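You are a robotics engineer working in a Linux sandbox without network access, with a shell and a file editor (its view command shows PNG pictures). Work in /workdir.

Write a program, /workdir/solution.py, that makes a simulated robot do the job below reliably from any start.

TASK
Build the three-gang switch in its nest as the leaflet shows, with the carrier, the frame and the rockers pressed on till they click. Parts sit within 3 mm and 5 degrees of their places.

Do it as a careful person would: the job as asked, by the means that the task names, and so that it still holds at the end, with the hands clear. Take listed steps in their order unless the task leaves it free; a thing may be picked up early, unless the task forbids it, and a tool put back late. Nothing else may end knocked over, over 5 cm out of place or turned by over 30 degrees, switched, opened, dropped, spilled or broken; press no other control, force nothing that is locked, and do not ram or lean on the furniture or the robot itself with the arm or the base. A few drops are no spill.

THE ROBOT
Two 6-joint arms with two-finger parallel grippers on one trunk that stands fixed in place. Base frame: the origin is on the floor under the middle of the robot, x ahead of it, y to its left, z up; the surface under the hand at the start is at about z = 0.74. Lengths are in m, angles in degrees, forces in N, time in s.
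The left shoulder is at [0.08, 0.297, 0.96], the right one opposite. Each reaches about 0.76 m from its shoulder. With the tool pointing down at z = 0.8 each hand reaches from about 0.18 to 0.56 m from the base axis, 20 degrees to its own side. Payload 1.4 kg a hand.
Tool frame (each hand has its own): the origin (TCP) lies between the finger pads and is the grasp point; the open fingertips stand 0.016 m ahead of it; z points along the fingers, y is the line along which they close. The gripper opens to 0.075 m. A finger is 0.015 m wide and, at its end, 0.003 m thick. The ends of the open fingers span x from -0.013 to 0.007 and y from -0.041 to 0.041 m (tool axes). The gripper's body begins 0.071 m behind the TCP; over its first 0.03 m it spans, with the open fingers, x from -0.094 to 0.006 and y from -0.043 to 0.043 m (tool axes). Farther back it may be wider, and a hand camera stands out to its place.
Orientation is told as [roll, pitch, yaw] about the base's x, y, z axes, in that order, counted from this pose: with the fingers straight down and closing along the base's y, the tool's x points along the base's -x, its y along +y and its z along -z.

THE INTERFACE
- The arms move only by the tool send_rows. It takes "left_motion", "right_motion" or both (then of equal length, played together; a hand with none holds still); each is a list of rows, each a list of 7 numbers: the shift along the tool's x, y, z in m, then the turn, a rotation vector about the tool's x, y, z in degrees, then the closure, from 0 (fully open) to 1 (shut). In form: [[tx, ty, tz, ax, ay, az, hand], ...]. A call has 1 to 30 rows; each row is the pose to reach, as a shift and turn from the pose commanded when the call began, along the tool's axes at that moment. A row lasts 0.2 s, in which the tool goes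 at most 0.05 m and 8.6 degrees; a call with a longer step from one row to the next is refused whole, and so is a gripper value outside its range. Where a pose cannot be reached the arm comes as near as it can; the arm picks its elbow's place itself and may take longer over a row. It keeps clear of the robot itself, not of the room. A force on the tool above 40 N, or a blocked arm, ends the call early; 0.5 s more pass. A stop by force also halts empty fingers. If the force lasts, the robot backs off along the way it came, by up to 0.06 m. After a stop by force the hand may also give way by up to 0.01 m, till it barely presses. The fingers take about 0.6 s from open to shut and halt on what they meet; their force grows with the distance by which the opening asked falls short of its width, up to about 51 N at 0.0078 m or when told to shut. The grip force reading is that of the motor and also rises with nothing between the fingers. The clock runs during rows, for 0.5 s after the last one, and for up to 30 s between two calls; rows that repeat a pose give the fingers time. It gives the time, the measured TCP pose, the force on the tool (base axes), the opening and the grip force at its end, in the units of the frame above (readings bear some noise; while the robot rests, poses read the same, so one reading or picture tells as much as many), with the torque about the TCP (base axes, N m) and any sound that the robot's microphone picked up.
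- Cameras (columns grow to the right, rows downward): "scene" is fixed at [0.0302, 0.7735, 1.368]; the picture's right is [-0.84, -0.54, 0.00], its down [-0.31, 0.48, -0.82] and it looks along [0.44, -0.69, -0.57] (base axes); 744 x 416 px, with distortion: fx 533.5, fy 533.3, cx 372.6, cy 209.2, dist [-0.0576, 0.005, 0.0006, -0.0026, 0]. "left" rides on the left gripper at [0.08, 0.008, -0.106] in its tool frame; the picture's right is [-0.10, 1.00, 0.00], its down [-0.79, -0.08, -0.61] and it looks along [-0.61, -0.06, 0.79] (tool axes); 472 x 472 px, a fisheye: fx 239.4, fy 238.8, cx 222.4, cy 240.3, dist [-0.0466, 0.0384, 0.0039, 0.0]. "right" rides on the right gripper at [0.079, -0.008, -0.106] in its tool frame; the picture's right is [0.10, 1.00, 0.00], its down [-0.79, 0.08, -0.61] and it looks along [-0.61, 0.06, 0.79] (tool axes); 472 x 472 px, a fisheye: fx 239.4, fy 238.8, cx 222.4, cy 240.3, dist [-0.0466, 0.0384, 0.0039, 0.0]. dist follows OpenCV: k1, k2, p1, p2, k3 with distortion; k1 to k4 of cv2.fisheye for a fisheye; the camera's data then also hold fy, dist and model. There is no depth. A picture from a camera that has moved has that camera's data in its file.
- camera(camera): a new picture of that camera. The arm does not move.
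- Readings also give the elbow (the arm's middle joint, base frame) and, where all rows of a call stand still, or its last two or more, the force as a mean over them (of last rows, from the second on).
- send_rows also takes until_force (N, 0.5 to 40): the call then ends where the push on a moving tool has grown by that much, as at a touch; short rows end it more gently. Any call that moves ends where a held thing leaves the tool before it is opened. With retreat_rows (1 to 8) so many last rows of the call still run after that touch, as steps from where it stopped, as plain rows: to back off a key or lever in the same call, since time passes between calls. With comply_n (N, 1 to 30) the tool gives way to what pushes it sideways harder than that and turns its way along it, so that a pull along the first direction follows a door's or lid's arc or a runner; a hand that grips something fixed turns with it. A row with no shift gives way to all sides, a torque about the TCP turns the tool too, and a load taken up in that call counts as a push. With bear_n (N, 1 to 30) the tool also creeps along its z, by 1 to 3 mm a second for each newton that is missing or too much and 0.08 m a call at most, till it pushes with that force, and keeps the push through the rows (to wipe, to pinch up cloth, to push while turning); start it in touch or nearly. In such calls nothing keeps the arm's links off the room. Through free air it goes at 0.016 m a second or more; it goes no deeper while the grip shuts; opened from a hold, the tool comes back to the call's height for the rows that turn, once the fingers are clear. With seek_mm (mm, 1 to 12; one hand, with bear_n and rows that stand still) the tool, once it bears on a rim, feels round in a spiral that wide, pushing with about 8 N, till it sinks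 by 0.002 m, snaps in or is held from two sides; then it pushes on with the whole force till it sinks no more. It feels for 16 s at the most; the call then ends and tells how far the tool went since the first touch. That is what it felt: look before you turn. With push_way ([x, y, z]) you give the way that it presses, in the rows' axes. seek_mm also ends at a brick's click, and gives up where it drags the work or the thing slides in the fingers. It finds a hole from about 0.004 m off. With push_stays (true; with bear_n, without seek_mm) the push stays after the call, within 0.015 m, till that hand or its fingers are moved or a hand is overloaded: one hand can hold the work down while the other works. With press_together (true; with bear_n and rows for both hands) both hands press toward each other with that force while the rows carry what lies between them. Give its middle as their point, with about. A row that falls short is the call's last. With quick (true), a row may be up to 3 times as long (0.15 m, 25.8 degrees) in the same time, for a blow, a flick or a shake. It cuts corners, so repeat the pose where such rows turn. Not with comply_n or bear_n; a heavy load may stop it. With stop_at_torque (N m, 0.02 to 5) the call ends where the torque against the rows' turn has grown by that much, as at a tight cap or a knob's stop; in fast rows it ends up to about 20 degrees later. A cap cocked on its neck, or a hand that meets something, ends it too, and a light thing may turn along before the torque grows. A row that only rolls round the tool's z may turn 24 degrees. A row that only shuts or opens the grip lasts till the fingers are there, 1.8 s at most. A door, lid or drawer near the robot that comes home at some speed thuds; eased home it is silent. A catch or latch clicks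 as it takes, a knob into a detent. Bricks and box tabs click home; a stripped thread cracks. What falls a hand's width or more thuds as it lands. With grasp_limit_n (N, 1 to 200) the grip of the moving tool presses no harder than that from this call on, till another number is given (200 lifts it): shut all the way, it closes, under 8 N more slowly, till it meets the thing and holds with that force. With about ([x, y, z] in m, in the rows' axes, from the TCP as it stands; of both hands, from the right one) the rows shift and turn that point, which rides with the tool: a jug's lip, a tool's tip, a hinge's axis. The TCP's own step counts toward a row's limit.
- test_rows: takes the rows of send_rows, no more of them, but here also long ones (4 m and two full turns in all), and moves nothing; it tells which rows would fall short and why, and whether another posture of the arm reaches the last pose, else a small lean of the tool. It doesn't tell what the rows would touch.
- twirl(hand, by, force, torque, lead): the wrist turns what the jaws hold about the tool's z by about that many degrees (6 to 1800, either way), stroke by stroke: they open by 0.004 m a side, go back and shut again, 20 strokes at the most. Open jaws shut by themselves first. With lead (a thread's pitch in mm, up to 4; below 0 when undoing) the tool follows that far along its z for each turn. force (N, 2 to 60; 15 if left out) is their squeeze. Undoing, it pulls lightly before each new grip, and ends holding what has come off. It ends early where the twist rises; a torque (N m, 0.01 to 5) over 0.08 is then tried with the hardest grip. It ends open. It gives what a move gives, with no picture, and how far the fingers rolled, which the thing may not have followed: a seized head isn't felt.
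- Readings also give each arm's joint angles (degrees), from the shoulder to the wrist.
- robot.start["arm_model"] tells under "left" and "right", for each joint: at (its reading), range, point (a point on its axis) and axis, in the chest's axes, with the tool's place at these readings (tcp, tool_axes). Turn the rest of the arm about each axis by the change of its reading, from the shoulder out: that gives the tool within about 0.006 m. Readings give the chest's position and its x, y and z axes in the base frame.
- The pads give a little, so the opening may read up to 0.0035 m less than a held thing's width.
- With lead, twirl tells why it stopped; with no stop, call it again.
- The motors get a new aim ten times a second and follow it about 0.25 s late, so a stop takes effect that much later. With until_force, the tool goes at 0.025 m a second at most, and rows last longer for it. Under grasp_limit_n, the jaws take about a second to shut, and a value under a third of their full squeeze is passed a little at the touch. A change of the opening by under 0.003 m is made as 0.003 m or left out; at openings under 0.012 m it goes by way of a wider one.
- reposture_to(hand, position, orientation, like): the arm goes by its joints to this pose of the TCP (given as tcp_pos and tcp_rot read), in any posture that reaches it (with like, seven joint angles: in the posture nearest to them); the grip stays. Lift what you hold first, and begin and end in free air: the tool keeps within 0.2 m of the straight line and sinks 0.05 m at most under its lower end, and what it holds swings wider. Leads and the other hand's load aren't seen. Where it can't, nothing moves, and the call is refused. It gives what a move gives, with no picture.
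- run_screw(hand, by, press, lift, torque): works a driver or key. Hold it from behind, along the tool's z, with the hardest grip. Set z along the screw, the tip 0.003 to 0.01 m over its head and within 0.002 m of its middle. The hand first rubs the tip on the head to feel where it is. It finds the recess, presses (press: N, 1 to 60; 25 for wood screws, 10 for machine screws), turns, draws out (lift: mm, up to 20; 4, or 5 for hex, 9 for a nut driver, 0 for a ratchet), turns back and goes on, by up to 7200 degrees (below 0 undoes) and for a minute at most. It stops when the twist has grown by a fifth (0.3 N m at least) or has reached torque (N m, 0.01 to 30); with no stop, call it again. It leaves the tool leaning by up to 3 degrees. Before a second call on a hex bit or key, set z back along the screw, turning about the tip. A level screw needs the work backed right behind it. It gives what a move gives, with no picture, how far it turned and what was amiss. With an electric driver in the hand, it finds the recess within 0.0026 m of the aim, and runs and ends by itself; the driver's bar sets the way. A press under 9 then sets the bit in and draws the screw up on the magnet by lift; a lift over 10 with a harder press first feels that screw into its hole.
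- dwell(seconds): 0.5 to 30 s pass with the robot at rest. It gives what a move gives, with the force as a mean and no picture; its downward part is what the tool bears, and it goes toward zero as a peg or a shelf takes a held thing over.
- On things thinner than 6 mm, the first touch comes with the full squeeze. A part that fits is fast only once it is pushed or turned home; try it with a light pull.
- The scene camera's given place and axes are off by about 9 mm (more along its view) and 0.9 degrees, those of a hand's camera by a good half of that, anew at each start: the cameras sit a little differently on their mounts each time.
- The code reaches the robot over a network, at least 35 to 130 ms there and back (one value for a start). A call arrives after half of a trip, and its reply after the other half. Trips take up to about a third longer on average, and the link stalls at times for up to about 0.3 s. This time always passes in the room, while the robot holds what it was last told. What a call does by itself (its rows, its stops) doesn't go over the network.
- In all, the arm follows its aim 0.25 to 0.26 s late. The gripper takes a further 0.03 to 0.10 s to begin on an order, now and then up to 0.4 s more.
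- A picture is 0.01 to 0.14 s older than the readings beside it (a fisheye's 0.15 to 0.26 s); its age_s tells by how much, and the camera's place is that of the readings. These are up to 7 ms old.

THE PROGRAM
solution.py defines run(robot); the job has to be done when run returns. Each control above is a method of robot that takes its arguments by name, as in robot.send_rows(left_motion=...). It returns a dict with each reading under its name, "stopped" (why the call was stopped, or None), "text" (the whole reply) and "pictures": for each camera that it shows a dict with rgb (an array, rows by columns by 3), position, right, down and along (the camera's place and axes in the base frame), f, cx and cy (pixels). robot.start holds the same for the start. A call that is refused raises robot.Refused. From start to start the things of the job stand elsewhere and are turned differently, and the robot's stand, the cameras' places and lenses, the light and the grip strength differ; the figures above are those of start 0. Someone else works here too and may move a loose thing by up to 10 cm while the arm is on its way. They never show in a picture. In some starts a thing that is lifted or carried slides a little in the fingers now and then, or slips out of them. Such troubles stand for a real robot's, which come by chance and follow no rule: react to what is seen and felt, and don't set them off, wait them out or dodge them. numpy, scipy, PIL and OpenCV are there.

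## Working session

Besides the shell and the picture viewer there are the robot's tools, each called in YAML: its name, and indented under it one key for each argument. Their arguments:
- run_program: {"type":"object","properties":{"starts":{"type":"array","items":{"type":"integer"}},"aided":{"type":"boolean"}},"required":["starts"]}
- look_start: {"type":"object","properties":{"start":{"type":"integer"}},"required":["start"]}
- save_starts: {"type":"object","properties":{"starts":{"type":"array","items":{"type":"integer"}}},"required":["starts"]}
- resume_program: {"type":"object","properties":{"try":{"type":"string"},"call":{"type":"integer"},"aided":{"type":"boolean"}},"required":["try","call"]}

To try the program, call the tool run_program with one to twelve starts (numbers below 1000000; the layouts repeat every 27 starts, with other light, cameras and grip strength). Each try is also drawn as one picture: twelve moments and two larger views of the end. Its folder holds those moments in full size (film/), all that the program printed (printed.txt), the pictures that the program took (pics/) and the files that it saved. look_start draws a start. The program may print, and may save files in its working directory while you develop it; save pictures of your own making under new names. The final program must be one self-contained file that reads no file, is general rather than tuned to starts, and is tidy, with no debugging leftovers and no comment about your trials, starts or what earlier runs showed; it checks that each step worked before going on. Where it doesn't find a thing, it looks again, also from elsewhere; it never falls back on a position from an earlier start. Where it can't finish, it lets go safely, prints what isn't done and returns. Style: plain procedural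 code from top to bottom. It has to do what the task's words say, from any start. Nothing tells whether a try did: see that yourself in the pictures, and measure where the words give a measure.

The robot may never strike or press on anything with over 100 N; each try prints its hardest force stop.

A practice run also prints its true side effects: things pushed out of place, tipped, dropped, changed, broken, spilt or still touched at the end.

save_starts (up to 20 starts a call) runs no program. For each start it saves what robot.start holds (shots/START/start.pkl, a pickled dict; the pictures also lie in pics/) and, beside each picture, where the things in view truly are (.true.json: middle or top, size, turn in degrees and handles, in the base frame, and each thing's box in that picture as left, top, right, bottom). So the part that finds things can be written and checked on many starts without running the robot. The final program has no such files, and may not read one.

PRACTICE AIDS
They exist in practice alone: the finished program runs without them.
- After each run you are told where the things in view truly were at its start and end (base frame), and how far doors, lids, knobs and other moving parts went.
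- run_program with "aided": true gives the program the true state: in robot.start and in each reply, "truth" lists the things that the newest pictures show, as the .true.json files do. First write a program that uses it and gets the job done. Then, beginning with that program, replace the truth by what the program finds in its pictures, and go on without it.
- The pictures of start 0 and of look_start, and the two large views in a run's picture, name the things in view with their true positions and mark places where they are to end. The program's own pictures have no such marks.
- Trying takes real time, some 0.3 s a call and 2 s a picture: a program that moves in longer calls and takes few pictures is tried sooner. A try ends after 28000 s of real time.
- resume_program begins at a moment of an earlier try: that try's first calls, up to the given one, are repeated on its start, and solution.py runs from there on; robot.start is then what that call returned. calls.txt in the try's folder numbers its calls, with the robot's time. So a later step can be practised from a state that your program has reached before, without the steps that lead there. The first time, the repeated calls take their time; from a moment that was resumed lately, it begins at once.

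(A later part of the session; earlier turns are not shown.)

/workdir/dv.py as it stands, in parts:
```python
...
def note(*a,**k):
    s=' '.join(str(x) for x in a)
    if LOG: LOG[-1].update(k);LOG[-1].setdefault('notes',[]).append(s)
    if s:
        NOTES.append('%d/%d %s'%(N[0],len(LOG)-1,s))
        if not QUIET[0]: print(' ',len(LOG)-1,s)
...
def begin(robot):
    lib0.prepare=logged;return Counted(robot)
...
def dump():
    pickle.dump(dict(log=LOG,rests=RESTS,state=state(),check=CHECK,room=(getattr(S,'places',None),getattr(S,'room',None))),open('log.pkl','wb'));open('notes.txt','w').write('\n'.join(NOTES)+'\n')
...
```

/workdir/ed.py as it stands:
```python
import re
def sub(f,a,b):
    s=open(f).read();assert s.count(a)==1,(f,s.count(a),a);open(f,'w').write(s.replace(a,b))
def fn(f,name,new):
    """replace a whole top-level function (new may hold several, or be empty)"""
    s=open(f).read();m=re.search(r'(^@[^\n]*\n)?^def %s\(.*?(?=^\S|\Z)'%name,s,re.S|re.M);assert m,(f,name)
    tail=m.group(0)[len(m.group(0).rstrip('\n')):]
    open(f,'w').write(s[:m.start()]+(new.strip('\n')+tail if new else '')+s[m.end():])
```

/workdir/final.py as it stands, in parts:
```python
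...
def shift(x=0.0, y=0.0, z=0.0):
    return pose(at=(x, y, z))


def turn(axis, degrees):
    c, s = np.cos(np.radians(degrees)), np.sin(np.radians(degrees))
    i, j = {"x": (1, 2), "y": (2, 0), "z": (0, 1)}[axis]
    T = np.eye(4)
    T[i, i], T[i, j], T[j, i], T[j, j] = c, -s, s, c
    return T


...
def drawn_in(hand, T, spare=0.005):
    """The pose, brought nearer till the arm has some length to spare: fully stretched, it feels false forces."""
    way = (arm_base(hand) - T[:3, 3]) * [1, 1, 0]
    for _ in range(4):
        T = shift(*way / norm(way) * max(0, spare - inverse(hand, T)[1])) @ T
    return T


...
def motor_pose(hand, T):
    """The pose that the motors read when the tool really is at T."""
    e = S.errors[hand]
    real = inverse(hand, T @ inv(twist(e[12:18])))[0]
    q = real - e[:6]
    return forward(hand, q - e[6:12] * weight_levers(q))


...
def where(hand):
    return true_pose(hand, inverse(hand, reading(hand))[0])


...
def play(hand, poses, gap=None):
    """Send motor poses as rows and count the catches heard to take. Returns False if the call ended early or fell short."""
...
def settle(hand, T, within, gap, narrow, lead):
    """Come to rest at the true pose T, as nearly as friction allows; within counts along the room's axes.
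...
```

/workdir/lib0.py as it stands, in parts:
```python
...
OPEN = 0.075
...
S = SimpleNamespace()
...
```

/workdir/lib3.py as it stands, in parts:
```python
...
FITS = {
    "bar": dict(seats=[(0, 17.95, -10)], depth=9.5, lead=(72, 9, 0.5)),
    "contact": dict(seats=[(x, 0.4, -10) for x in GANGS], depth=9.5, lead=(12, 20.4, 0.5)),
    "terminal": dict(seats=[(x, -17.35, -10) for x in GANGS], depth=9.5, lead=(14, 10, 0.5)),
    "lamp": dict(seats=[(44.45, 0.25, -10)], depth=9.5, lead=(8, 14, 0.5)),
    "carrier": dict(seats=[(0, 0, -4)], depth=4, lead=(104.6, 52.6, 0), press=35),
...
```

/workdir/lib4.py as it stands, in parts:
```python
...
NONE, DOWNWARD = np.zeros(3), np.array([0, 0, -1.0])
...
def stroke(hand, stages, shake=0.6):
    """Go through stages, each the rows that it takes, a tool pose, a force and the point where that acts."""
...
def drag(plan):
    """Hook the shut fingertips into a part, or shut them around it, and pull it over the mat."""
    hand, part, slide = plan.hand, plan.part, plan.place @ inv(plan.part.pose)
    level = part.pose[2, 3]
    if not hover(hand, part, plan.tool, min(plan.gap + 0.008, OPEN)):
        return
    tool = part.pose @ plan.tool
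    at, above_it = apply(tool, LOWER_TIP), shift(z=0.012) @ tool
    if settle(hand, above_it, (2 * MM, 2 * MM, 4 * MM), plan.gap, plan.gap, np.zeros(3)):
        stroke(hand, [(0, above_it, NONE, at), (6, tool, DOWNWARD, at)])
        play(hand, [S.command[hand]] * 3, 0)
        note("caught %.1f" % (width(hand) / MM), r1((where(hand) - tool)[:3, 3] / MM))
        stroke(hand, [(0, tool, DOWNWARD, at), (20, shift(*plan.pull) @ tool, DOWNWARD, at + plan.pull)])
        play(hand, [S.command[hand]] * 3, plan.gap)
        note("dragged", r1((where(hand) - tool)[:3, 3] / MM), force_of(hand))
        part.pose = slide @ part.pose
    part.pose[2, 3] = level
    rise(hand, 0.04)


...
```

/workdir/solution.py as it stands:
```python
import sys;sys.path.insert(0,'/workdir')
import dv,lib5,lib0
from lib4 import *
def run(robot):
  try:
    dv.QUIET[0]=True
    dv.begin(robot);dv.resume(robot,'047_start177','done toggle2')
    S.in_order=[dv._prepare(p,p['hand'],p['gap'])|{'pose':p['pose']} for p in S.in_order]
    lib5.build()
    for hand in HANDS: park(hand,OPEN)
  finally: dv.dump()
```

```bash
cd /workdir; ./ev.sh 048 all; grep -v ' offer ' runs/048_start177/notes.txt | head -40 | cut -c1-200; grep -n "frame rest\|gold frame" -o runs/048_start177/* 2>/dev/null | head -3
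```

```text
#### runs/048_start177
toggle1 454/1 c.79^0.4 [16.0r DRAG t37>] p.73 dragged@462/2 c.79^0.0 [13.8r DRAG t135>] p.81 dragged@474/5 c.75^0.4 [14.6r sk-15 t30] p.83 w-1.2 s.60 f1 =0.1
frame0 505/15 c.86 [4.7r t9] p.82 w-1.1 s.79 f1 =-0.1 snap20 =-0.2
rocker0 546/27 c.81 [4.5r t33] p.84 w-1.2 s.74 f1 =1.6 snap24 =-0.3
rocker2 592/39 c.84 c.88 [3.4r t15] p.91 w-0.6 s.79 f1 =1.1 snap20 =0.2
454/1 rests [0.29, 0.66, 0.83, 0.58, 0.56, 0.39]
454/1 close toggle 0.79 [0.726, -0.342] up 0.4 [0.006, 0.0, 0.0]
454/1 PLAN toggle 1 16.0 r DRAG tilt 37 pull [-0.094, -0.034] -> [0.636, -0.364] -168
456/2 pre 0.73 [2.0 0.6 -3.4|-0.1 -1.7 0.8]
460/2 caught 6.9 [4.1, -1.9, 11.9]
462/2 dragged [-88.4, -33.7, 6.6] [2.0, 1.0, -1.0]
467/4 rests [0.42, 0.65, 0.68, 0.68, 0.79, 0.41]
467/4 close toggle 0.79 [0.637, -0.373] up 0.0 [0.009, 0.005, 0.003]
467/4 PLAN toggle 1 13.8 r DRAG tilt 135 pull [-0.1, 0.0] -> [0.541, -0.355] -160
469/5 pre 0.81 [3.5 2.6 -0.4|0.0 0.3 0.0]
472/5 caught 13.3 [1.5, -1.1, 4.9]
474/5 dragged [-95.2, -0.5, 1.4] [3.0, 1.0, -2.0]
479/7 rests [0.28, 0.67, 0.75, 0.56, 0.67, 0.35]
479/7 close toggle 0.75 [0.542, -0.369] up 0.4 [0.003, 0.006, -0.003]
479/7 PLAN toggle 1 14.6 r sk-15 way 90 tilt 30 tip [-0.0, -4.0, 24.5] 
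482/8 pre 0.83 [2.6 -0.4 -1.1|-0.1 1.8 -0.7]
487/8 off [-0.2, 0.0, 0.8] jump [0.0, 1.0, 0.8] w -1.2
488/9 shut 0.60 [2.8 -0.5 2.1|0.1 0.0 -0.0]
== held toggle1 call 489 t 1199
492/10 held 0.33 0.35 0.63 [0.1 -0.2 -2.3|0.1 10.3 -0.1] 
492/10 nest 0.75
495/11 nest 0.76
495/11 miss [0.2 -2.5 0.4|-0.4 0.2 -0.3]
499/12 nest 0.79
501/13 nest 0.85
503/14 nest 0.80
503/14 after [0.85, 0.85, 0.79, 0.5, 0.33, 0.35, 0.32] warm 0.00 [0.0 0.0 0.1|0.0 -0.4 -0.5]
503/14 RESULT toggle 1 0.1 0
== done toggle1 call 503 t 1234
505/15 close frame 0.86 [0.315, -0.348] up 1.0 [0.002, 0.0, 0.002]
505/15 PLAN frame 0 4.7 r sk0 way 0 tilt 9 tip [0.0, 29.4, 6.0] 
507/16 pre 0.82 [1.2 1.4 -0.6|0.0 -0.0 -0.1]
512/16 off [0.1, 0.4, 0.5] jump [0.0, 0.2, 0.1] w -1.1
513/17 shut 0.79 [0.5 0.0 0.5|-0.1 -0.1 0.0]
== held frame0 call 514 t 1268
517/18 held 0.74 [0.9 -0.1 -0.2|-0.1 0.4 -0.5]
517/18 nest 0.80
521/19 nest 0.76
521/19 miss [0.8 0.6 -0.4|1.6 0.2 0.1]
521/19 held 0.77 [-0.2 -0.2 0.9|-1.8 0.2 -0.1]
```

```bash
cd /workdir; python - <<'E'
from ed import *
sub('lib4.py','''        stroke(hand, [(0, above_it, NONE, at), (6, tool, DOWNWARD, at)])
        play(hand, [S.command[hand]] * 3, 0)
''','''        if plan.gap:
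            settle(hand, tool, 2 * MM, plan.gap, plan.gap, np.zeros(3))
            play(hand, [S.command[hand]] * 3, 0)
        else:
            stroke(hand, [(0, above_it, NONE, at), (6, tool, DOWNWARD, at)])
''')
E
grep -H -E "DROPPED|left the|SLID" runs/04[0-7]*/notes.txt | cut -c1-230 | head -50
```

```text
runs/040_start112/notes.txt:109/44 held 0.77 0.30 0.67 [-0.9 -0.1 -0.6|0.1 -0.6 -0.1] SLID
runs/041_start136/notes.txt:214/70 REPLY stopped in row 6 (right hand): the held thing left the tool; the commanded pose is now the measured one
runs/043_start146/notes.txt:126/47 REPLY stopped in row 5 (left hand): the held thing left the tool; the commanded pose is now the measured one
runs/043_start147/notes.txt:368/123 REPLY stopped in row 6 (right hand): the held thing left the tool; the commanded pose is now the measured one
runs/043_start147/notes.txt:368/123 DROPPED carrier [0.366, -0.005, 0.795]
runs/043_start154/notes.txt:100/40 REPLY stopped in row 6 (left hand): the held thing left the tool; the commanded pose is now the measured one
runs/043_start154/notes.txt:100/40 DROPPED bar [0.652, 0.074, 0.782]
runs/043_start155/notes.txt:136/51 held 0.69 0.32 0.58 [-0.2 0.1 -0.3|-0.0 -4.3 -0.0] SLID
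runs/044_start183/notes.txt:131/49 REPLY stopped in row 4 (right hand): the held thing left the tool; the commanded pose is now the measured one
```

```bash
cd /workdir; cat lib1.py
```

```text
from lib0 import *

CAMERA_BOX = apply(shift(80, 0, -106) @ turn("y", -37), list(itertools.product((-11, 11), (-14, -5, 5, 14), (-28, -17, -7, 3)))) * MM
HAND_CORNERS = np.vstack([CAMERA_BOX, np.array([(x, y, z) for x, z in ((7, 16), (-13, 16), (7, -71), (-97, -51))
                                                for y in (-43, 43)]) * MM])
SAFE = TABLE + 0.075


def lifted(T, level=SAFE):
    """The pose raised till all of the hand and its load is above the level."""
    points = HAND_CORNERS
    if S.held:
        points = np.vstack([points, apply(S.held.pose, S.held.corners)])
    return shift(z=max(0, level - apply(T, points)[:, 2].min())) @ T


def kept_off(T):
    """The pose, moved ahead till the hand is well clear of the robot's body."""
    for ahead in np.arange(0, 0.15, 0.005):
        if body_room(shift(x=ahead) @ T) > 0.02:
            break
    return shift(x=ahead) @ T


def way_to(hand, goal, level):
    """Motor poses that lead to the goal through the free room above the table."""
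    first, last = (drawn_in(hand, lifted(P, level)) for P in (S.command[hand], goal))
    poses = [S.command[hand]]
    for P in [first] + [drawn_in(hand, kept_off(lifted(P, level))) for P in swing(hand, first, last)] + [last, goal]:
        poses += between(poses[-1], P, 0.045, 8.3)
    return poses[1:]


def travel(hand, T, gap=None, level=SAFE, ease=False):
    """To the true pose T; if the arm is stopped, once more on a higher way."""
    goal = drawn_in(hand, motor_pose(hand, drawn_in(hand, T)), 4 * MM)
    if not any(play(hand, way_to(hand, goal, height) + (easing(hand, goal) if ease else [goal] * 2), gap)
               for height in (level, level + 0.03)):
        return False
    if ease and S.rests[hand] >= 4:
        S.droop[hand] += 0.15 * np.clip(inverse(hand, reading(hand))[0] - inverse(hand, goal)[0], -STICKING, STICKING)
    # A stop leaves the commanded pose unknown; the places where the arm comes to rest tell it anew.
    while S.rests[hand] < 4 and play(hand, easing(hand, goal)):
        S.rests[hand] += 1
        asked = forward(hand, inverse(hand, reading(hand))[0] - S.droop[hand])
        S.command[hand] = blend(S.command[hand], asked, 1 / S.rests[hand])
    return True


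def park(hand, gap=None):
    return travel(hand, aimed((0.27, 0.45 * SIDE[hand], 0.93), 15 * SIDE[hand]), gap)


# ---------------------------------------------------------------- colours

MAT = np.array([57.0, 88.0, 76.0], np.float32)
WORK_AREA = np.array(list(itertools.product(np.arange(0.26, 0.7, 0.012), np.arange(-0.54, 0.54, 0.012), [TABLE])))


def note_cast(pic):
    """Learn a camera's colour cast from a picture of the table, most of which the mat covers."""
    pixels = project(pic, apply(inv(pic["pose"]), WORK_AREA))
    table = lookup(cv2.blur(pic["rgb"], (5, 5)), pixels[in_view(pic, pixels) & ~lookup(covered_in(pic), pixels)])
    S.gains[pic["hand"]] = MAT / np.float32(np.maximum(np.median(table, axis=0), 1))


def balanced(pic):
    """The picture with its colours scaled so that the mat has its usual green."""
    if "balanced" not in pic:
        rgb = cv2.GaussianBlur(pic["rgb"].astype(np.float32), (0, 0), 0.8) * S.gains[pic["hand"]]
        some = cv2.blur(rgb, (5, 5))[::4, ::4].reshape(-1, 3)
        green = some[(some[:, 1] > 1.15 * some[:, 0] + 3) & (some[:, 1] > some[:, 2]) & (some[:, 2] > 0.5 * some[:, 1])]
        pic["balanced"] = rgb * MAT / np.median(green, axis=0) if len(green) > 200 else rgb
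    return pic["balanced"]


def chroma(rgb):
    """Redness, blueness and lightness."""
    r, g, b = np.moveaxis(np.log(rgb + 6), -1, 0)
    return r - g, b - g, g - np.log(MAT[1] + 6)


def from_above(pic, level, step=0.002):
    """The table as seen from above: colours, which of them are valid, and their places."""
    x, y = np.meshgrid(np.arange(0.2, 0.86, step), np.arange(-0.66, 0.66, step))
    places = np.dstack([x, y, np.full_like(x, level)])
    pixels = project(pic, apply(inv(pic["pose"]), places))
    valid = in_view(pic, pixels) & ~lookup(hand_mask(pic, 4), pixels)
    return cv2.remap(balanced(pic), pixels.astype(np.float32), None, cv2.INTER_LINEAR), valid, places


# ---------------------------------------------------------------- finding the nest

NEST_TOP = TABLE + 0.024


def fit_nest(pic, guess, model=EMPTY_NEST, pixels_off=0, covered=None):
    """The nest's pose in the camera's frame, from a guess of it, and the share of its edges found."""
    covered = covered_in(pic) if covered is None else covered
    if pixels_off:
        wide = pixels_off > 15
        guess = search_edges(pic, guess, model, pixels_off, (-9, -6, -3, 0, 3, 6, 9) if wide else (0,),
                             (0.94, 0.97, 1, 1.03, 1.06) if wide else (0.98, 1, 1.02), covered)
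    return fit_edges([(pic, np.eye(4), model, covered)], guess, [2, 2, 2, 4, 4, 4])


def find_nest(pics):
    """The nest is the large blue-grey thing whose edges fit the model."""
    best = (0, np.eye(4))
    for pic in pics:
        rgb, valid, places = from_above(pic, NEST_TOP - 0.012)
        red, blue, _ = chroma(rgb)
        mask = cv2.morphologyEx((valid & (red > -0.25) & (red < 0.12) & (blue > -0.03)).astype(np.uint8),
                                cv2.MORPH_CLOSE, np.ones((5, 5)))
        _, labels, stats, _ = cv2.connectedComponentsWithStats(cv2.morphologyEx(mask, cv2.MORPH_OPEN, np.ones((9, 9))))
        for k in np.nonzero((stats[:, 4] > 2000) & (stats[:, 4] < 6500))[0]:
            middle, sides, slant = cv2.minAreaRect((places[labels == k][:, :2] / MM).astype(np.float32))
            for flip in (0, 180):
                guess = shift(middle[0] * MM, middle[1] * MM, NEST_TOP) @ turn("z", slant + flip + 90 * (sides[1] > sides[0]))
                T, score = fit_nest(pic, inv(pic["pose"]) @ guess, pixels_off=20)
                best = max(best, (score, pic["pose"] @ T), key=lambda found: found[0])
    return best


# ---------------------------------------------------------------- calibrating the arms on the nest

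ERROR_SPREAD = np.r_[np.radians([1.2, 1.5, 1.5, 1.5, 1.5, 3, 0.01, 0.6, 0.6, 0.5, 0.4, 0.01, 0.7, 0.7, 0.7]), 0.002, 0.002, 0.003]


def calibrate():
    """Fit the arms' errors and the nest's place to all sightings of the nest."""
    def unpack(v):
        return ({"left": v[:18] * ERROR_SPREAD, "right": v[18:36] * ERROR_SPREAD},
                shift(v[36] * 0.01, v[37] * 0.01, NEST_TOP) @ turn("z", v[38]))

    def misses(v):
        errors, nest = unpack(v)
        out = [v[:36]]
        for hand, q, seen in S.sightings:
            miss = untwist(inv(true_pose(hand, q, errors[hand]) @ S.mount[hand] @ seen) @ nest)
            far = norm(seen[:3, 3]) / 0.2
            out += [miss[:3] / np.radians(0.15 + 0.15 * far ** 2), miss[3:] / ((0.5 + 0.3 * far ** 2) * MM)]
        return np.concatenate(out)

    v = np.r_[S.errors["left"] / ERROR_SPREAD, S.errors["right"] / ERROR_SPREAD, S.nest[:2, 3] * 100, yaw_of(S.nest)]
    S.errors, S.nest = unpack(least_squares(misses, v, loss="soft_l1", f_scale=2, max_nfev=15, ftol=1e-4).x)
    return misses(v)


def viewpoint(hand, target, heading, tilt, distance, off=22):
    """The tool pose whose camera sees the target at this distance, off degrees from the fingers' direction."""
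    T = aimed((0, 0, 0), heading, tilt)
    sight = apply(T @ turn("y", -off), [0, 0, distance])
    return shift(*np.array(target) - sight - apply(T, S.mount[hand][:3, 3])) @ T


def sight_nest(pic, pixels_off):
    T, score = fit_nest(pic, inv(pic["pose"]) @ S.nest, pixels_off=pixels_off)
    if score > 0.6:
        S.sightings.append((pic["hand"], pic["q"], T))
    note("nest %.2f" % score)


def calibrate_arm(hand):
    """Look at the nest from many sides. Returns the pictures."""
    pics = []
    for heading, tilt, distance in [(0, 12, 0.27), (35, 30, 0.22), (0, 38, 0.21), (-35, 15, 0.2),
                                    (-90, 42, 0.21), (-90, 25, 0.2), (-60, 30, 0.26), (0, 25, 0.19)]:
        T = viewpoint(hand, S.nest[:3, 3], heading * SIDE[hand], tilt, distance, 15)
        travel(hand, lifted(T, TABLE + 0.06), level=TABLE + 0.06)
        pics.append(look(hand))
        sight_nest(pics[-1], 30 if len(pics) < 3 else 10)
        if len(pics) < 3:
            calibrate()
    calibrate()
    return pics


def overview(hand, aside=0.0):
    """Pictures of this arm's half of the table."""
    pics = []
    for x, y, tilt in [(0.3, 0.4, 0), (0.44, 0.47, 15), (0.57, 0.48, 27), (0.6, 0.28, 27), (0.53, 0.08, 24),
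                       (0.42, 0.12, 15), (0.29, 0.15, 0)]:
        travel(hand, aimed((x - abs(aside), y * SIDE[hand] + aside, 0.92), 0, tilt), OPEN)
        pics.append(look(hand))
    return pics


def calibrate_camera(hand):
    for aside in (0, -0.08, 0.06):
        pics = []
        for gap in (0.075, 0.045, 0.015):
            travel(hand, aimed((0.3 - abs(aside), (0.42 + aside) * SIDE[hand], 0.88), 0, -20), gap)
            play(hand, [S.command[hand]] * 2)
            pics.append(look(hand))
        score, S.mount[hand] = fit_mount(hand, pics)
        note("mount %.2f" % score, tw(inv(S.given_mount[hand]) @ S.mount[hand]))
        if score > 0.65:
            return


def get_ready():
    """Find the nest and learn the errors of the cameras and arms. Returns pictures of the whole table, if it found the nest."""
    pics = []
    for hand in HANDS:
        note_cast(prepare(S.robot.start["pictures"][hand], hand, OPEN))
        park(hand)
    for hand in HANDS:
        calibrate_camera(hand)
        for aside in (0, -0.05, 0.05):
            pics += overview(hand, aside)
            if S.nest is None:
                score, T = find_nest(pics[-7:])
                S.nest = shift(*T[:2, 3], NEST_TOP) @ turn("z", yaw_of(T)) if score > 0.55 else None
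            if S.nest is not None:
                break
        else:
            return []
        pics += calibrate_arm(hand)
        park(hand)
    return [dict(pic, pose=camera_pose(pic)) for pic in pics]
```

```bash
cd /workdir; cat lib2.py
```

```text
from lib1 import *
from scipy.spatial import ConvexHull

# ---------------------------------------------------------------- the parts
# Each in its own frame: the origin under its middle, the axes as the nest's when it is built in.


def ring(low, high, length, depth, inner_length, inner_depth):
    return ([(0, s * (depth + inner_depth) / 4, low, high, length, (depth - inner_depth) / 2) for s in (-1, 1)]
            + [(s * (length + inner_length) / 4, 0, low, high, (length - inner_length) / 2, inner_depth) for s in (-1, 1)])


GANGS = (-PITCH, 0, PITCH)
FLIPS = (np.eye(4), turn("z", 180))
# Screw heads, rivets and wire holes, which tell how a part lies: the middle, the way it faces and the radius.
DOTS = {
    "bar": [((x, 0, 18.1), (0, 0, 1), 3.1) for x in GANGS] + [((x, s * 4.6, 6), (0, s, 0), 2.3) for x in GANGS for s in (-1, 1)],
    "contact": [((0, s * 8, 3.4), (0, 0, 1), 1.95) for s in (-1, 1)],
    "terminal": [((0, 0, 18.1), (0, 0, 1), 3.2)] + [((0, s * 5.1, 6), (0, s, 0), 2.3) for s in (-1, 1)],
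}


def around(middle, way, radius, count=10):
    """Points on a circle that faces up or along y."""
    angles = np.arange(count)[:, None] * 2 * np.pi / count
    return middle + radius * (np.cos(angles) * [1, 0, 0] + np.sin(angles) * np.cross(way, (1, 0, 0)))


def dot_edges(kind):
    rims = [around(middle, way, 1.05 * radius) for middle, way, radius in DOTS[kind]]
    return [(rim[k - 1], rim[k], 0) for rim in rims for k in range(len(rim))]


MODELS = {
    "bar": solid([([(x, 0, 1.6, 18, 12, 9) for x in GANGS] + [(0, 0, 1.6, 17.3, 60, 2.1)], 0.2)], dot_edges("bar")),
    "contact": solid([([(0, 0, 2, 3.3, 12, 20.6)] + [(s * 5.25, 0, 3.3, 18, 1.5, 13) for s in (-1, 1)], 0)],
                     dot_edges("contact"), 1),
    "terminal": solid([([(0, 0, 1.5, 18, 14, 10)], 0.4)], dot_edges("terminal"), 1),
    "lamp": solid([([(0, 0, 0, 12.5, 8, 14)], 0.3), ([(0, 0, 12.5, 17.8, 7.1, 12.8)], 1.6)], (), 1),
    "carrier": solid([(ring(13, 18, 109, 57, 79.75, 16.25) + [(s * 15, 0, 13, 18, 10.25, 16.25) for s in (-1, 1)]
                       + ring(0, 13, 109, 57, 104.6, 52.6), 0.3)], (), 2),
    "toggle": solid([([(0, 0, 17.4, 26, 23.8, 19.7)], 1.1), ([(0, 0, 12, 17.4, 19, 15)], 0.3), ([(0, 0, 0, 12, 4, 4)], 1.1)]),
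    "frame": solid([(ring(3.4, 9, 118, 71.7, 91, 45.8), 1.2), (ring(0, 3.4, 113, 61, 109.5, 57.5), 0)], (), 2),
    "rocker": solid([([(0, 0, 6, 12, 28.7, 44)], 1.3),
                     ([(0, s * 21, 0.2, 6, 28.4, 2) for s in (-1, 1)] + ring(0, 6, 28, 25, 24.4, 20.4), 0)],
                    rectangle(0, 0, 12.1, 12, 2.5), 1.5),
    "holder": solid([([(0, 0, 0, 22, 140, 44)], 0)], [edge for x in (-48, 0, 48) for edge in rectangle(x, 0, 22.1, 20.5, 16.5)], 3),
    "rest": solid([([(s * 52, 0, 0, 14, 12, 76) for s in (-1, 1)] + [(0, 0, 0, 4, 92, 20)], 0)], (), 3),
}
HULLS = {kind: spans([(0, 0, 0, *model.boxes.max((0, 1))[[2, 0, 1]] * [1, 2, 2] / MM)]) for kind, model in MODELS.items()}
HULLS.update({kind: MODELS[kind].boxes for kind in ("carrier", "toggle", "frame", "rest")},
             contact=spans([(0, 0, 0, 3.3, 12, 20.6), (0, 0, 0, 18, 12, 13)]))
NEST_BOXES = spans([HOUSING_BOX, (0, 0, -24, -13, 150, 92), (0, 0, -14, -6.6, 125, 30), (0, 0, -14, -6.6, 90, 73)])
# Colours as stretches in (redness, blueness, lightness).
BRASS = [((0.06, -0.3, 0.5), (0.13, -0.65, 0.3)), ((0.13, -0.65, 0.3), (0.08, -1.35, -0.3)), ((0.05, -0.5, -0.2), (0, -1.1, -0.8))]
BROWN = [((0.2, -0.1, 0.1), (0.42, -0.3, -0.3)), ((0.42, -0.3, -0.3), (0.4, -0.5, -1.3))]
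COLOURS = {
    "bar": BRASS, "terminal": BRASS, "holder": BROWN, "rest": BROWN,
    "contact": [((0.25, -0.2, 0.4), (0.55, -0.45, 0)), ((0.55, -0.45, 0), (1.0, -0.8, -1.1)), ((0.3, -0.3, -0.2), (0.42, -0.55, -0.9))],
    "lamp": [((0.4, -0.7, 0.4), (0.58, -1.4, -0.1)), ((0.4, -0.85, -0.4), (0.6, -1.6, -0.6))],
    "carrier": [((0, -0.13, 1), (0, -0.16, 0.1))],
    "toggle": [((-0.04, 0.02, -0.15), (-0.04, 0.02, -1.4))],
    "frame": [((0.11, -0.42, 0.7), (0.13, -0.6, -0.1))],
    "rocker": [((-0.03, 0, 1.1), (-0.04, 0, 0.3))],
}


def corners(boxes):
    return np.stack([np.stack([boxes[:, a, 0], boxes[:, b, 1], boxes[:, c, 2]], -1)
                     for a, b, c in itertools.product((0, 1), repeat=3)], 1)


def size_of(kind):
    return MODELS[kind].boxes.max((0, 1)) * [2, 2, 1]


def outer_box(kind):
    return np.array([[MODELS[kind].boxes.min((0, 1)), MODELS[kind].boxes.max((0, 1))]])


def middle_of(kind):
    return size_of(kind) * [0, 0, 0.5]


def centre_of(kind, T):
    return apply(T, middle_of(kind))


def likeness(kind, rgb):
    """How well each colour suits the part."""
    colours, best = np.stack(chroma(rgb), -1) / np.float32([0.08, 0.1, 0.3]), np.inf
    for a, b in np.float32(COLOURS[kind]) / np.float32([0.08, 0.1, 0.3]):
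        share = np.clip((colours - a) @ (b - a) / ((b - a) @ (b - a)), 0, 1)
        best = np.minimum(best, ((colours - a - share[..., None] * (b - a)) ** 2).sum(-1))
    return 1 / (1 + (best / 2.2) ** 2)


def above(values, limit, blur):
    return 0.5 + 0.5 * np.tanh((values - limit) / blur)


def not_mat(rgb):
    red, _, light = chroma(rgb)
    return above(red, 0.15 * np.clip(light, -0.35, 0.5) - 0.2, 0.04)


def brassy(rgb):
    red, blue, _ = chroma(rgb)
    return above(-blue, 0.42, 0.1) * above(red, -0.15, 0.05)


def on_level(pic, pixels, level):
    way, eye = rays(pic, np.asarray(pixels, float)) @ pic["pose"][:3, :3].T, pic["pose"][:3, 3]
    return eye + way * ((level - eye[2]) / np.minimum(way[..., 2], -0.02))[..., None]


def patch_around(pic, at, half, count):
    """An undistorted cut-out that looks straight at a point, and its camera's pose."""
    eye = pic["pose"][:3, 3]
    z = (at - eye) / norm(at - eye)
    x = np.cross(pic["pose"][:3, 1], z)
    view = pose(np.column_stack([x / norm(x), np.cross(z, x) / norm(x), z]), eye)
    focal = count / 2 / half * norm(at - eye)
    u, v = np.meshgrid(*[(np.arange(count) - (count - 1) / 2) / focal] * 2)
    pixels = project(pic, apply(inv(pic["pose"]) @ view, np.dstack([u, v, np.ones_like(u)])))
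    rgb = cv2.remap(balanced(pic), pixels.astype(np.float32), None, cv2.INTER_LINEAR)
    return SimpleNamespace(view=view, focal=focal, count=count, rgb=rgb,
                           valid=in_view(pic, pixels) & ~lookup(covered_in(pic), pixels))


def shadow(patch, T, boxes):
    """The pixels of the cut-out that the boxes at the pose T cover."""
    points = apply(inv(patch.view) @ T, corners(boxes))
    pixels = points[..., :2] / np.maximum(points[..., 2:], 0.01) * patch.focal + (patch.count - 1) / 2
    mask = np.zeros((patch.count * 2,) * 2, np.uint8)
    for box in pixels:
        cv2.fillConvexPoly(mask, cv2.convexHull(np.rint(box * 16 + 4).astype(np.int32)), 255, cv2.LINE_8, 3)
    return cv2.resize(mask, None, fx=0.5, fy=0.5, interpolation=cv2.INTER_AREA).astype(np.float32) / 255


def overlaps(patch, kind, T, slide):
    """How well the part's shape covers its colour, for each shift by up to slide pixels."""
    if not hasattr(patch, "maps"):
        thing, light = not_mat(patch.rgb) * patch.valid, chroma(patch.rgb)[2]
        dark = above(np.median(np.append(light[patch.valid & (thing < 0.2)], -0.2)) - light, 0.6, 0.12) * patch.valid
        own = thing * likeness(kind, patch.rgb)
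        if kind == "toggle":
            own = np.maximum(np.maximum(own, dark), thing * brassy(patch.rgb))
        thing = np.maximum(thing, dark)
        patch.maps = [np.float32(m) for m in (0.6 * own + 0.4 * thing - (patch.valid - thing) + 0.6 * ~patch.valid, own)]
    inner = slice(slide, patch.count - slide)
    shape = shadow(patch, T, MODELS[kind].boxes)[inner, inner]
    rim = cv2.dilate(shape, np.ones((9, 9))) - shape
    return (cv2.matchTemplate(patch.maps[0], shape, cv2.TM_CCORR)
            - cv2.matchTemplate(patch.maps[1], rim, cv2.TM_CCORR)) / (shape.sum() + 1)


def slid_to_fit(patch, kind, T, slide):
    """How well the part's shape fits the cut-out at best when it is slid on the level, and that pose."""
    scores, centre, eye = overlaps(patch, kind, T, slide), centre_of(kind, T), patch.view[:3, 3]
    v, u = np.unravel_index(scores.argmax(), scores.shape)
    sight = apply(inv(patch.view), centre)
    way = patch.view[:3, :3] @ (sight / sight[2] * patch.focal + [u - slide, v - slide, 0])
    return float(scores.max()), shift(*eye + way * (centre[2] - eye[2]) / min(way[2], -1e-3) - centre) @ T


def shape_guesses(pic, kind, at, rest, off):
    """Poses near the point at which the part's shape fits the picture, the best first."""
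    radius, middle = norm(size_of(kind)) / 2, apply(rest, middle_of(kind))
    patch, slide = patch_around(pic, at, 1.15 * radius + off, 96), int(48 * off / (1.15 * radius + off))
    centre = on_level(pic, project(pic, apply(inv(pic["pose"]), at)), TABLE + middle[2])
    return sorted((slid_to_fit(patch, kind, shift(*centre) @ turn("z", yaw) @ shift(*-middle) @ rest, slide)
                   for yaw in np.arange(0, 180 if abs(rest[2, 2]) > 0.99 else 360, 6 if radius > 0.03 else 12)),
                  key=lambda guess: -guess[0])


LYING, PROPPED = (0.3, 0.3, 6, 4, 4, 0.3), (8, 8, 6, 4, 4, 6)


def fit_part(pics, kind, T, spread=LYING, reaches=(3, 2.5, 2, 1.5, 1, 1)):
    """Fit a part near the pose T; spread counts about and along the room's axes."""
    level = shift(*centre_of(kind, T))
    return fit_edges([(pic, pic["pose"], MODELS[kind], covered_in(pic)) for pic in pics], level, spread, reaches, inv(level) @ T)


def shape_score(pic, kind, T):
    patch = patch_around(pic, centre_of(kind, T), 0.575 * norm(size_of(kind)) + 0.008, 96)
    return float(overlaps(patch, kind, T, 0)[0, 0])


def colours_at(pic, T, points, boxes):
    """The colours of those points of a body at T that are in plain view."""
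    pixels = project(pic, apply(inv(pic["pose"]) @ T, points))
    seen = in_view(pic, pixels) & ~lookup(covered_in(pic), pixels) & ~hidden(points, (inv(T) @ pic["pose"])[:3, 3], boxes)
    return lookup(balanced(pic), pixels[seen])


def dots_score(pic, kind, T):
    """Above 0 if the part's dots show where they should, below if they do not."""
    scores = []
    for middle, way, radius in DOTS.get(kind, ()):
        sight = (inv(T) @ pic["pose"])[:3, 3] - np.array(middle) * MM
        dot, rim = (colours_at(pic, T, around(middle, way, share * radius) * MM, MODELS[kind].boxes) for share in (0.45, 1.35))
        if sight @ way > 0.3 * norm(sight) and min(len(dot), len(rim)) > 5:
            contrast = np.median(np.stack(chroma(dot), -1), 0) - np.median(np.stack(chroma(rim), -1), 0)
            scores.append(min(norm(contrast / [0.3, 0.3, 0.9]), 1) - 0.5)
    return np.mean(scores or 0)


def pin_score(pic, T):
    """Above 0 if a toggle's brass pin shows where it should, below if it does not."""
    patch, boxes = patch_around(pic, centre_of("toggle", T), 0.024, 64), MODELS["toggle"].boxes
    pin = shadow(patch, T, boxes[2:]) * (1 - shadow(patch, T, boxes[:2]) * ((inv(T) @ pic["pose"])[2, 3] > 0.012)) * patch.valid
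    brass = brassy(patch.rgb) * patch.valid * cv2.dilate(shadow(patch, T, boxes), np.ones((19, 19)))
    return (2 * (pin * brass).sum() + 8) / (pin.sum() + brass.sum() + 16) - 0.5


def refit(pic, kind, T, spread=LYING, height_doubt=0.0, off=0.008):
    """A part's pose in a picture, from one that may be off by so much, and a score from 0 to 1 for the fit.

    height_doubt tells how far the camera's height may be off, in shares of the doubt about the part's place.
    """
    centre, radius = centre_of(kind, T), norm(size_of(kind)) / 2
    patch, slide = patch_around(pic, centre, 1.15 * radius + off, 96), int(48 * off / (1.15 * radius + off))
    T = slid_to_fit(patch, kind, T, slide)[1]
    sight, doubts = centre_of(kind, T) - pic["pose"][:3, 3], np.array([1, 1, height_doubt + 1e-6]) ** 2
    T = shift(*-sight * ((centre_of(kind, T) - centre) / doubts @ sight) / (sight / doubts @ sight)) @ T
    T, edges = fit_part([pic], kind, T, spread, (3, 2.5, 2, 1.5, 1, 1) if spread is LYING else (8, 8, 6, 6, 4, 4, 3, 3, 2, 1.5, 1, 1))
    return T, (shape_score(pic, kind, T) + edges) / 2 + 0.2 * (pin_score(pic, T) if kind == "toggle" else dots_score(pic, kind, T))


def locate(pics, kind, at, rest, off, spread=LYING):
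    """The part near a point, lying in the given way, with its score."""
    best, tried = SimpleNamespace(kind=kind, pose=shift(*at[:2], TABLE), score=0.0), []
    for guessed, T in shape_guesses(pics[0], kind, at, rest, off):
        if len(tried) == 4 or (tried and guessed < tried[0][0] - 0.15):
            break
        if all(min(angle(T @ flip, U) for flip in FLIPS) > 20 for _, U in tried):
            tried.append((guessed, T))
            T, score = refit(pics[0], kind, T, spread)
            score = np.mean([score] + [refit(pic, kind, T, spread, off=0.022)[1] for pic in pics[1:]])
            if score > best.score:
                best.pose, best.score = T, score
    return best


@functools.cache
def rests_of(kind):
    """The ways in which the part can lie on a level surface, the upright one first."""
    boxes = HULLS[kind]
    points, volumes = corners(boxes).reshape(-1, 3), np.prod(boxes[:, 1] - boxes[:, 0], axis=1)
    weight, hull, rests = volumes @ boxes.mean(1) / volumes.sum(), ConvexHull(points), [np.eye(4)]
    for plane in hull.equations:
        down = plane[:3] * (1 if plane[0] + plane[1] > 0 else [-1, -1, 1])
        foot = weight - plane[:3] * (plane[:3] @ weight + plane[3])
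        stable = (hull.equations[:, :3] @ foot + hull.equations[:, 3]).max() < 1e-6
        if stable and all(rest[2, :3] @ down > -0.98 for rest in rests):
            axis = np.cross(down, (0, 0, -1)) + [1e-9, 0, 0]
            T = twist(np.r_[axis / norm(axis) * np.arccos(np.clip(-down[2], -1, 1)), 0, 0, 0])
            if -plane[3] - plane[:3] @ weight < 0.015 or not rests:
                rests.append(shift(z=-apply(T, points)[:, 2].min()) @ T)
    return rests


def rest_of(part):
    """How the part lies, whichever way it is turned."""
    return max(rests_of(part.kind), key=lambda rest: max(rest[2, :3] @ (part.pose @ flip)[2, :3] for flip in FLIPS))


def recognise(pics, kind, at, off, upright, likely=None):
    """The part near a point. Unless it is known to stand upright, all ways of lying are tried, the likely one favoured."""
    rests = rests_of(kind)[:1] if upright else rests_of(kind)
    found = [locate(pics, kind, at, rest, off) for rest in rests]
    merits = [part.score + 0.04 * (rest is likely) for part, rest in zip(found, rests)]
    note("rests", r1(merits, 2)) if len(merits) > 1 and len(pics) > 1 else None
    if kind == "frame" and max(merits) < 0.85:
        found += [locate(pics, kind, at, shift(z=height), off, PROPPED) for height in (0, 0.01)]
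        merits += [part.score - 0.04 for part in found[-2:]]
    best = found[np.argmax(merits)]
    best.upright = upright
    return best


# ---------------------------------------------------------------- surveying the table

FIXTURES = ("holder", "rest")
COUNTS = dict(holder=1, carrier=1, frame=1, rest=1, rocker=3, bar=1, toggle=3, contact=3, terminal=3, lamp=1)


def view_worth(pic, places):
    """Near and steep views are the best."""
    way = places - pic["pose"][:3, 3]
    return way[..., 2] ** 4 / (way ** 2).sum(-1) ** 4


def best_views(pics, at, radius):
    ring = at + radius * np.array([(0, 0, 0), (1, 0, 0), (-1, 0, 0), (0, 1, 0), (0, -1, 0)])

    def worth(pic):
        pixels = project(pic, apply(inv(pic["pose"]), ring))
        return view_worth(pic, at) * np.mean(in_view(pic, pixels) & ~lookup(covered_in(pic), pixels)) ** 12

    return sorted(pics, key=worth, reverse=True)


def footprint(places, T, boxes, margin):
    mask = np.zeros(places.shape[:2], np.uint8)
    for box in apply(T, corners(boxes + [[-margin], [margin]])):
        cv2.fillConvexPoly(mask, cv2.convexHull(np.rint((box[:, :2] - places[0, 0, :2]) / 0.002).astype(np.int32)), 1)
    return mask > 0


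def spots_of(evidence, places, kind):
    """The places with most of a part's colour."""
    side = int(norm(size_of(kind)[:2]) / 0.002 * 0.8) | 1
    amount, spots = cv2.GaussianBlur(cv2.blur(evidence, (side, side)), (0, 0), side / 5), []
    while len(spots) < COUNTS[kind] + 4 and amount.max() > 0.04:
        v, u = np.unravel_index(amount.argmax(), amount.shape)
        spots.append(places[v, u])
        cv2.circle(amount, (int(u), int(v)), side, 0, -1)
    return spots


def room_on_mat(things, places):
    """For each place, how far it is from the mat's edge and from large things that stand on it."""
    green = cv2.morphologyEx(np.uint8(things < 0.3), cv2.MORPH_OPEN, np.ones((9, 9)))
    mat = np.zeros_like(green)
    cv2.fillConvexPoly(mat, cv2.convexHull(max(cv2.findContours(green, cv2.RETR_EXTERNAL, cv2.CHAIN_APPROX_SIMPLE)[0],
                                               key=cv2.contourArea)), 1)
    large = cv2.morphologyEx(np.uint8(things > 0.5), cv2.MORPH_OPEN, np.ones((39, 39))) > 0
    mat[large & ~footprint(places, S.nest, NEST_BOXES, 0.05) | (places[..., 0] > 0.82)] = 0
    return cv2.distanceTransform(np.pad(mat, 1), cv2.DIST_L2, 3)[1:-1, 1:-1] * 0.002


def mosaic(pics):
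    """The table from above, put together from the best views: colours, their worth and their places."""
    total, weight = 0, 1e-9
    for pic in pics:
        rgb, valid, places = from_above(pic, TABLE + 0.012)
        worth = valid * view_worth(pic, places)
        total, weight = total + rgb * worth[..., None], weight + worth
    return np.float32(total / weight[..., None]), weight, places


def survey(pics, untouched=False):
    """Find all loose parts and the fixtures in pictures of the whole table."""
    views, weights, (places, _) = zip(*(mosaic([pic for pic in pics if pic["hand"] == hand]) for hand in HANDS))
    darks = [above(-chroma(rgb)[2], 0.6, 0.1) for rgb in views]
    things = [np.float32(np.maximum(not_mat(rgb), dark) * (weight > 0.3 * np.maximum(*weights)))
              for rgb, dark, weight in zip(views, darks, weights)]
    S.places, S.room = places, room_on_mat(np.where(weights[0] > weights[1], *things), places)
    free, found = (S.room > 0.005) & ~footprint(places, S.nest, NEST_BOXES, 0.003), []
    for kinds in (("holder", "carrier", "frame"), ("rest", "rocker", "bar"), ("toggle", "contact", "terminal", "lamp")):
        offers = []
        for kind in (kind for kind in kinds if missing(kind, found)):
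            radius = norm(size_of(kind)[:2]) / 2
            evidences = [free * thing * np.maximum(likeness(kind, rgb), dark * (kind == "toggle"))
                         for thing, dark, rgb in zip(things, darks, views)]
            evidence = np.maximum(*evidences)
            for at in spots_of(evidence, places, kind):
                near = norm(places - at, axis=2) < radius
                shares = {hand: own[near].sum() for hand, own in zip(HANDS, evidences)}
                showing = [pic for pic in pics if shares[pic["hand"]] > 0.7 * max(shares.values())]
                upright = kind in FIXTURES or untouched or any(
                    old.kind == kind and old.upright and norm((old.pose[:3, 3] - at)[:2]) < 0.015 + radius / 2 for old in S.loose)
                part = recognise(best_views(showing, at, radius)[:1], kind, at, 0.016 + radius / 8, upright)
                mask = footprint(places, part.pose, HULLS[kind], 0)
                offers.append((part.score + 0.4 * evidence[mask].sum() / (mask.sum() + 1), part))
                note("offer", kind, r1(at[:2], 3), "%.2f %.2f" % (part.score, offers[-1][0]))
        for merit, part in sorted(offers, key=lambda offer: -offer[0]):
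            taken = any(inside(apply(inv(other.pose), centre_of(part.kind, part.pose)), outer_box(other.kind), 0.014)
                        for other in found if other.kind not in ("frame", "rest") and part.kind != "rest")
            if missing(part.kind, found) and merit > 0.55 and not taken:
                free[footprint(places, part.pose, HULLS[part.kind], 0.003)] = False
                found.append(part)
    found.sort(key=lambda part: -min(norm(part.pose[:3, 3] - arm_base(hand)) for hand in HANDS))
    S.loose = [part for part in found if part.kind not in FIXTURES]
    S.fixtures = [part for part in found if part.kind in FIXTURES]


def missing(kind, parts):
    return COUNTS[kind] - sum(part.kind == kind for part in parts) - sum(built == kind for built, _ in S.built)
```

```bash
cd /workdir; cat > slip_dev.py <<'E'
import sys;sys.path.insert(0,'/workdir')
import dv,lib5
from lib4 import *
def run(robot):
  try:
    dv.QUIET[0]=True
    rng=np.random.default_rng(int(robot.start['pictures']['left']['rgb'].sum()))
    todo={(k,0 if rng.random()<.6 else int(rng.integers(COUNTS[k]))) for k in FITS};real=lib5.take
    def take(plan):
        ok=real(plan);kind=plan.part.kind;key=(kind,sum(b[0]==kind for b in S.built));hand=plan.hand
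        if not ok or key not in todo: return ok
        todo.remove(key)
        T=where(hand);T=shift(*T[:3,3])@shift(z=rng.uniform(-.01,.02))@turn('y',rng.normal()*10)@turn('x',rng.normal()*6)@shift(*-T[:3,3])@T
        play(hand,[motor_pose(hand,drawn_in(hand,T))]*3)
        play(hand,[S.command[hand]]*3,min(OPEN,S.held.width+.02));note('LOST',kind);S.held=None
        return False
    lib5.take=take
    lib5.run(dv.begin(robot))
  finally: dv.dump()
E
cp slip_dev.py solution.py
```

```text
(no output)
```

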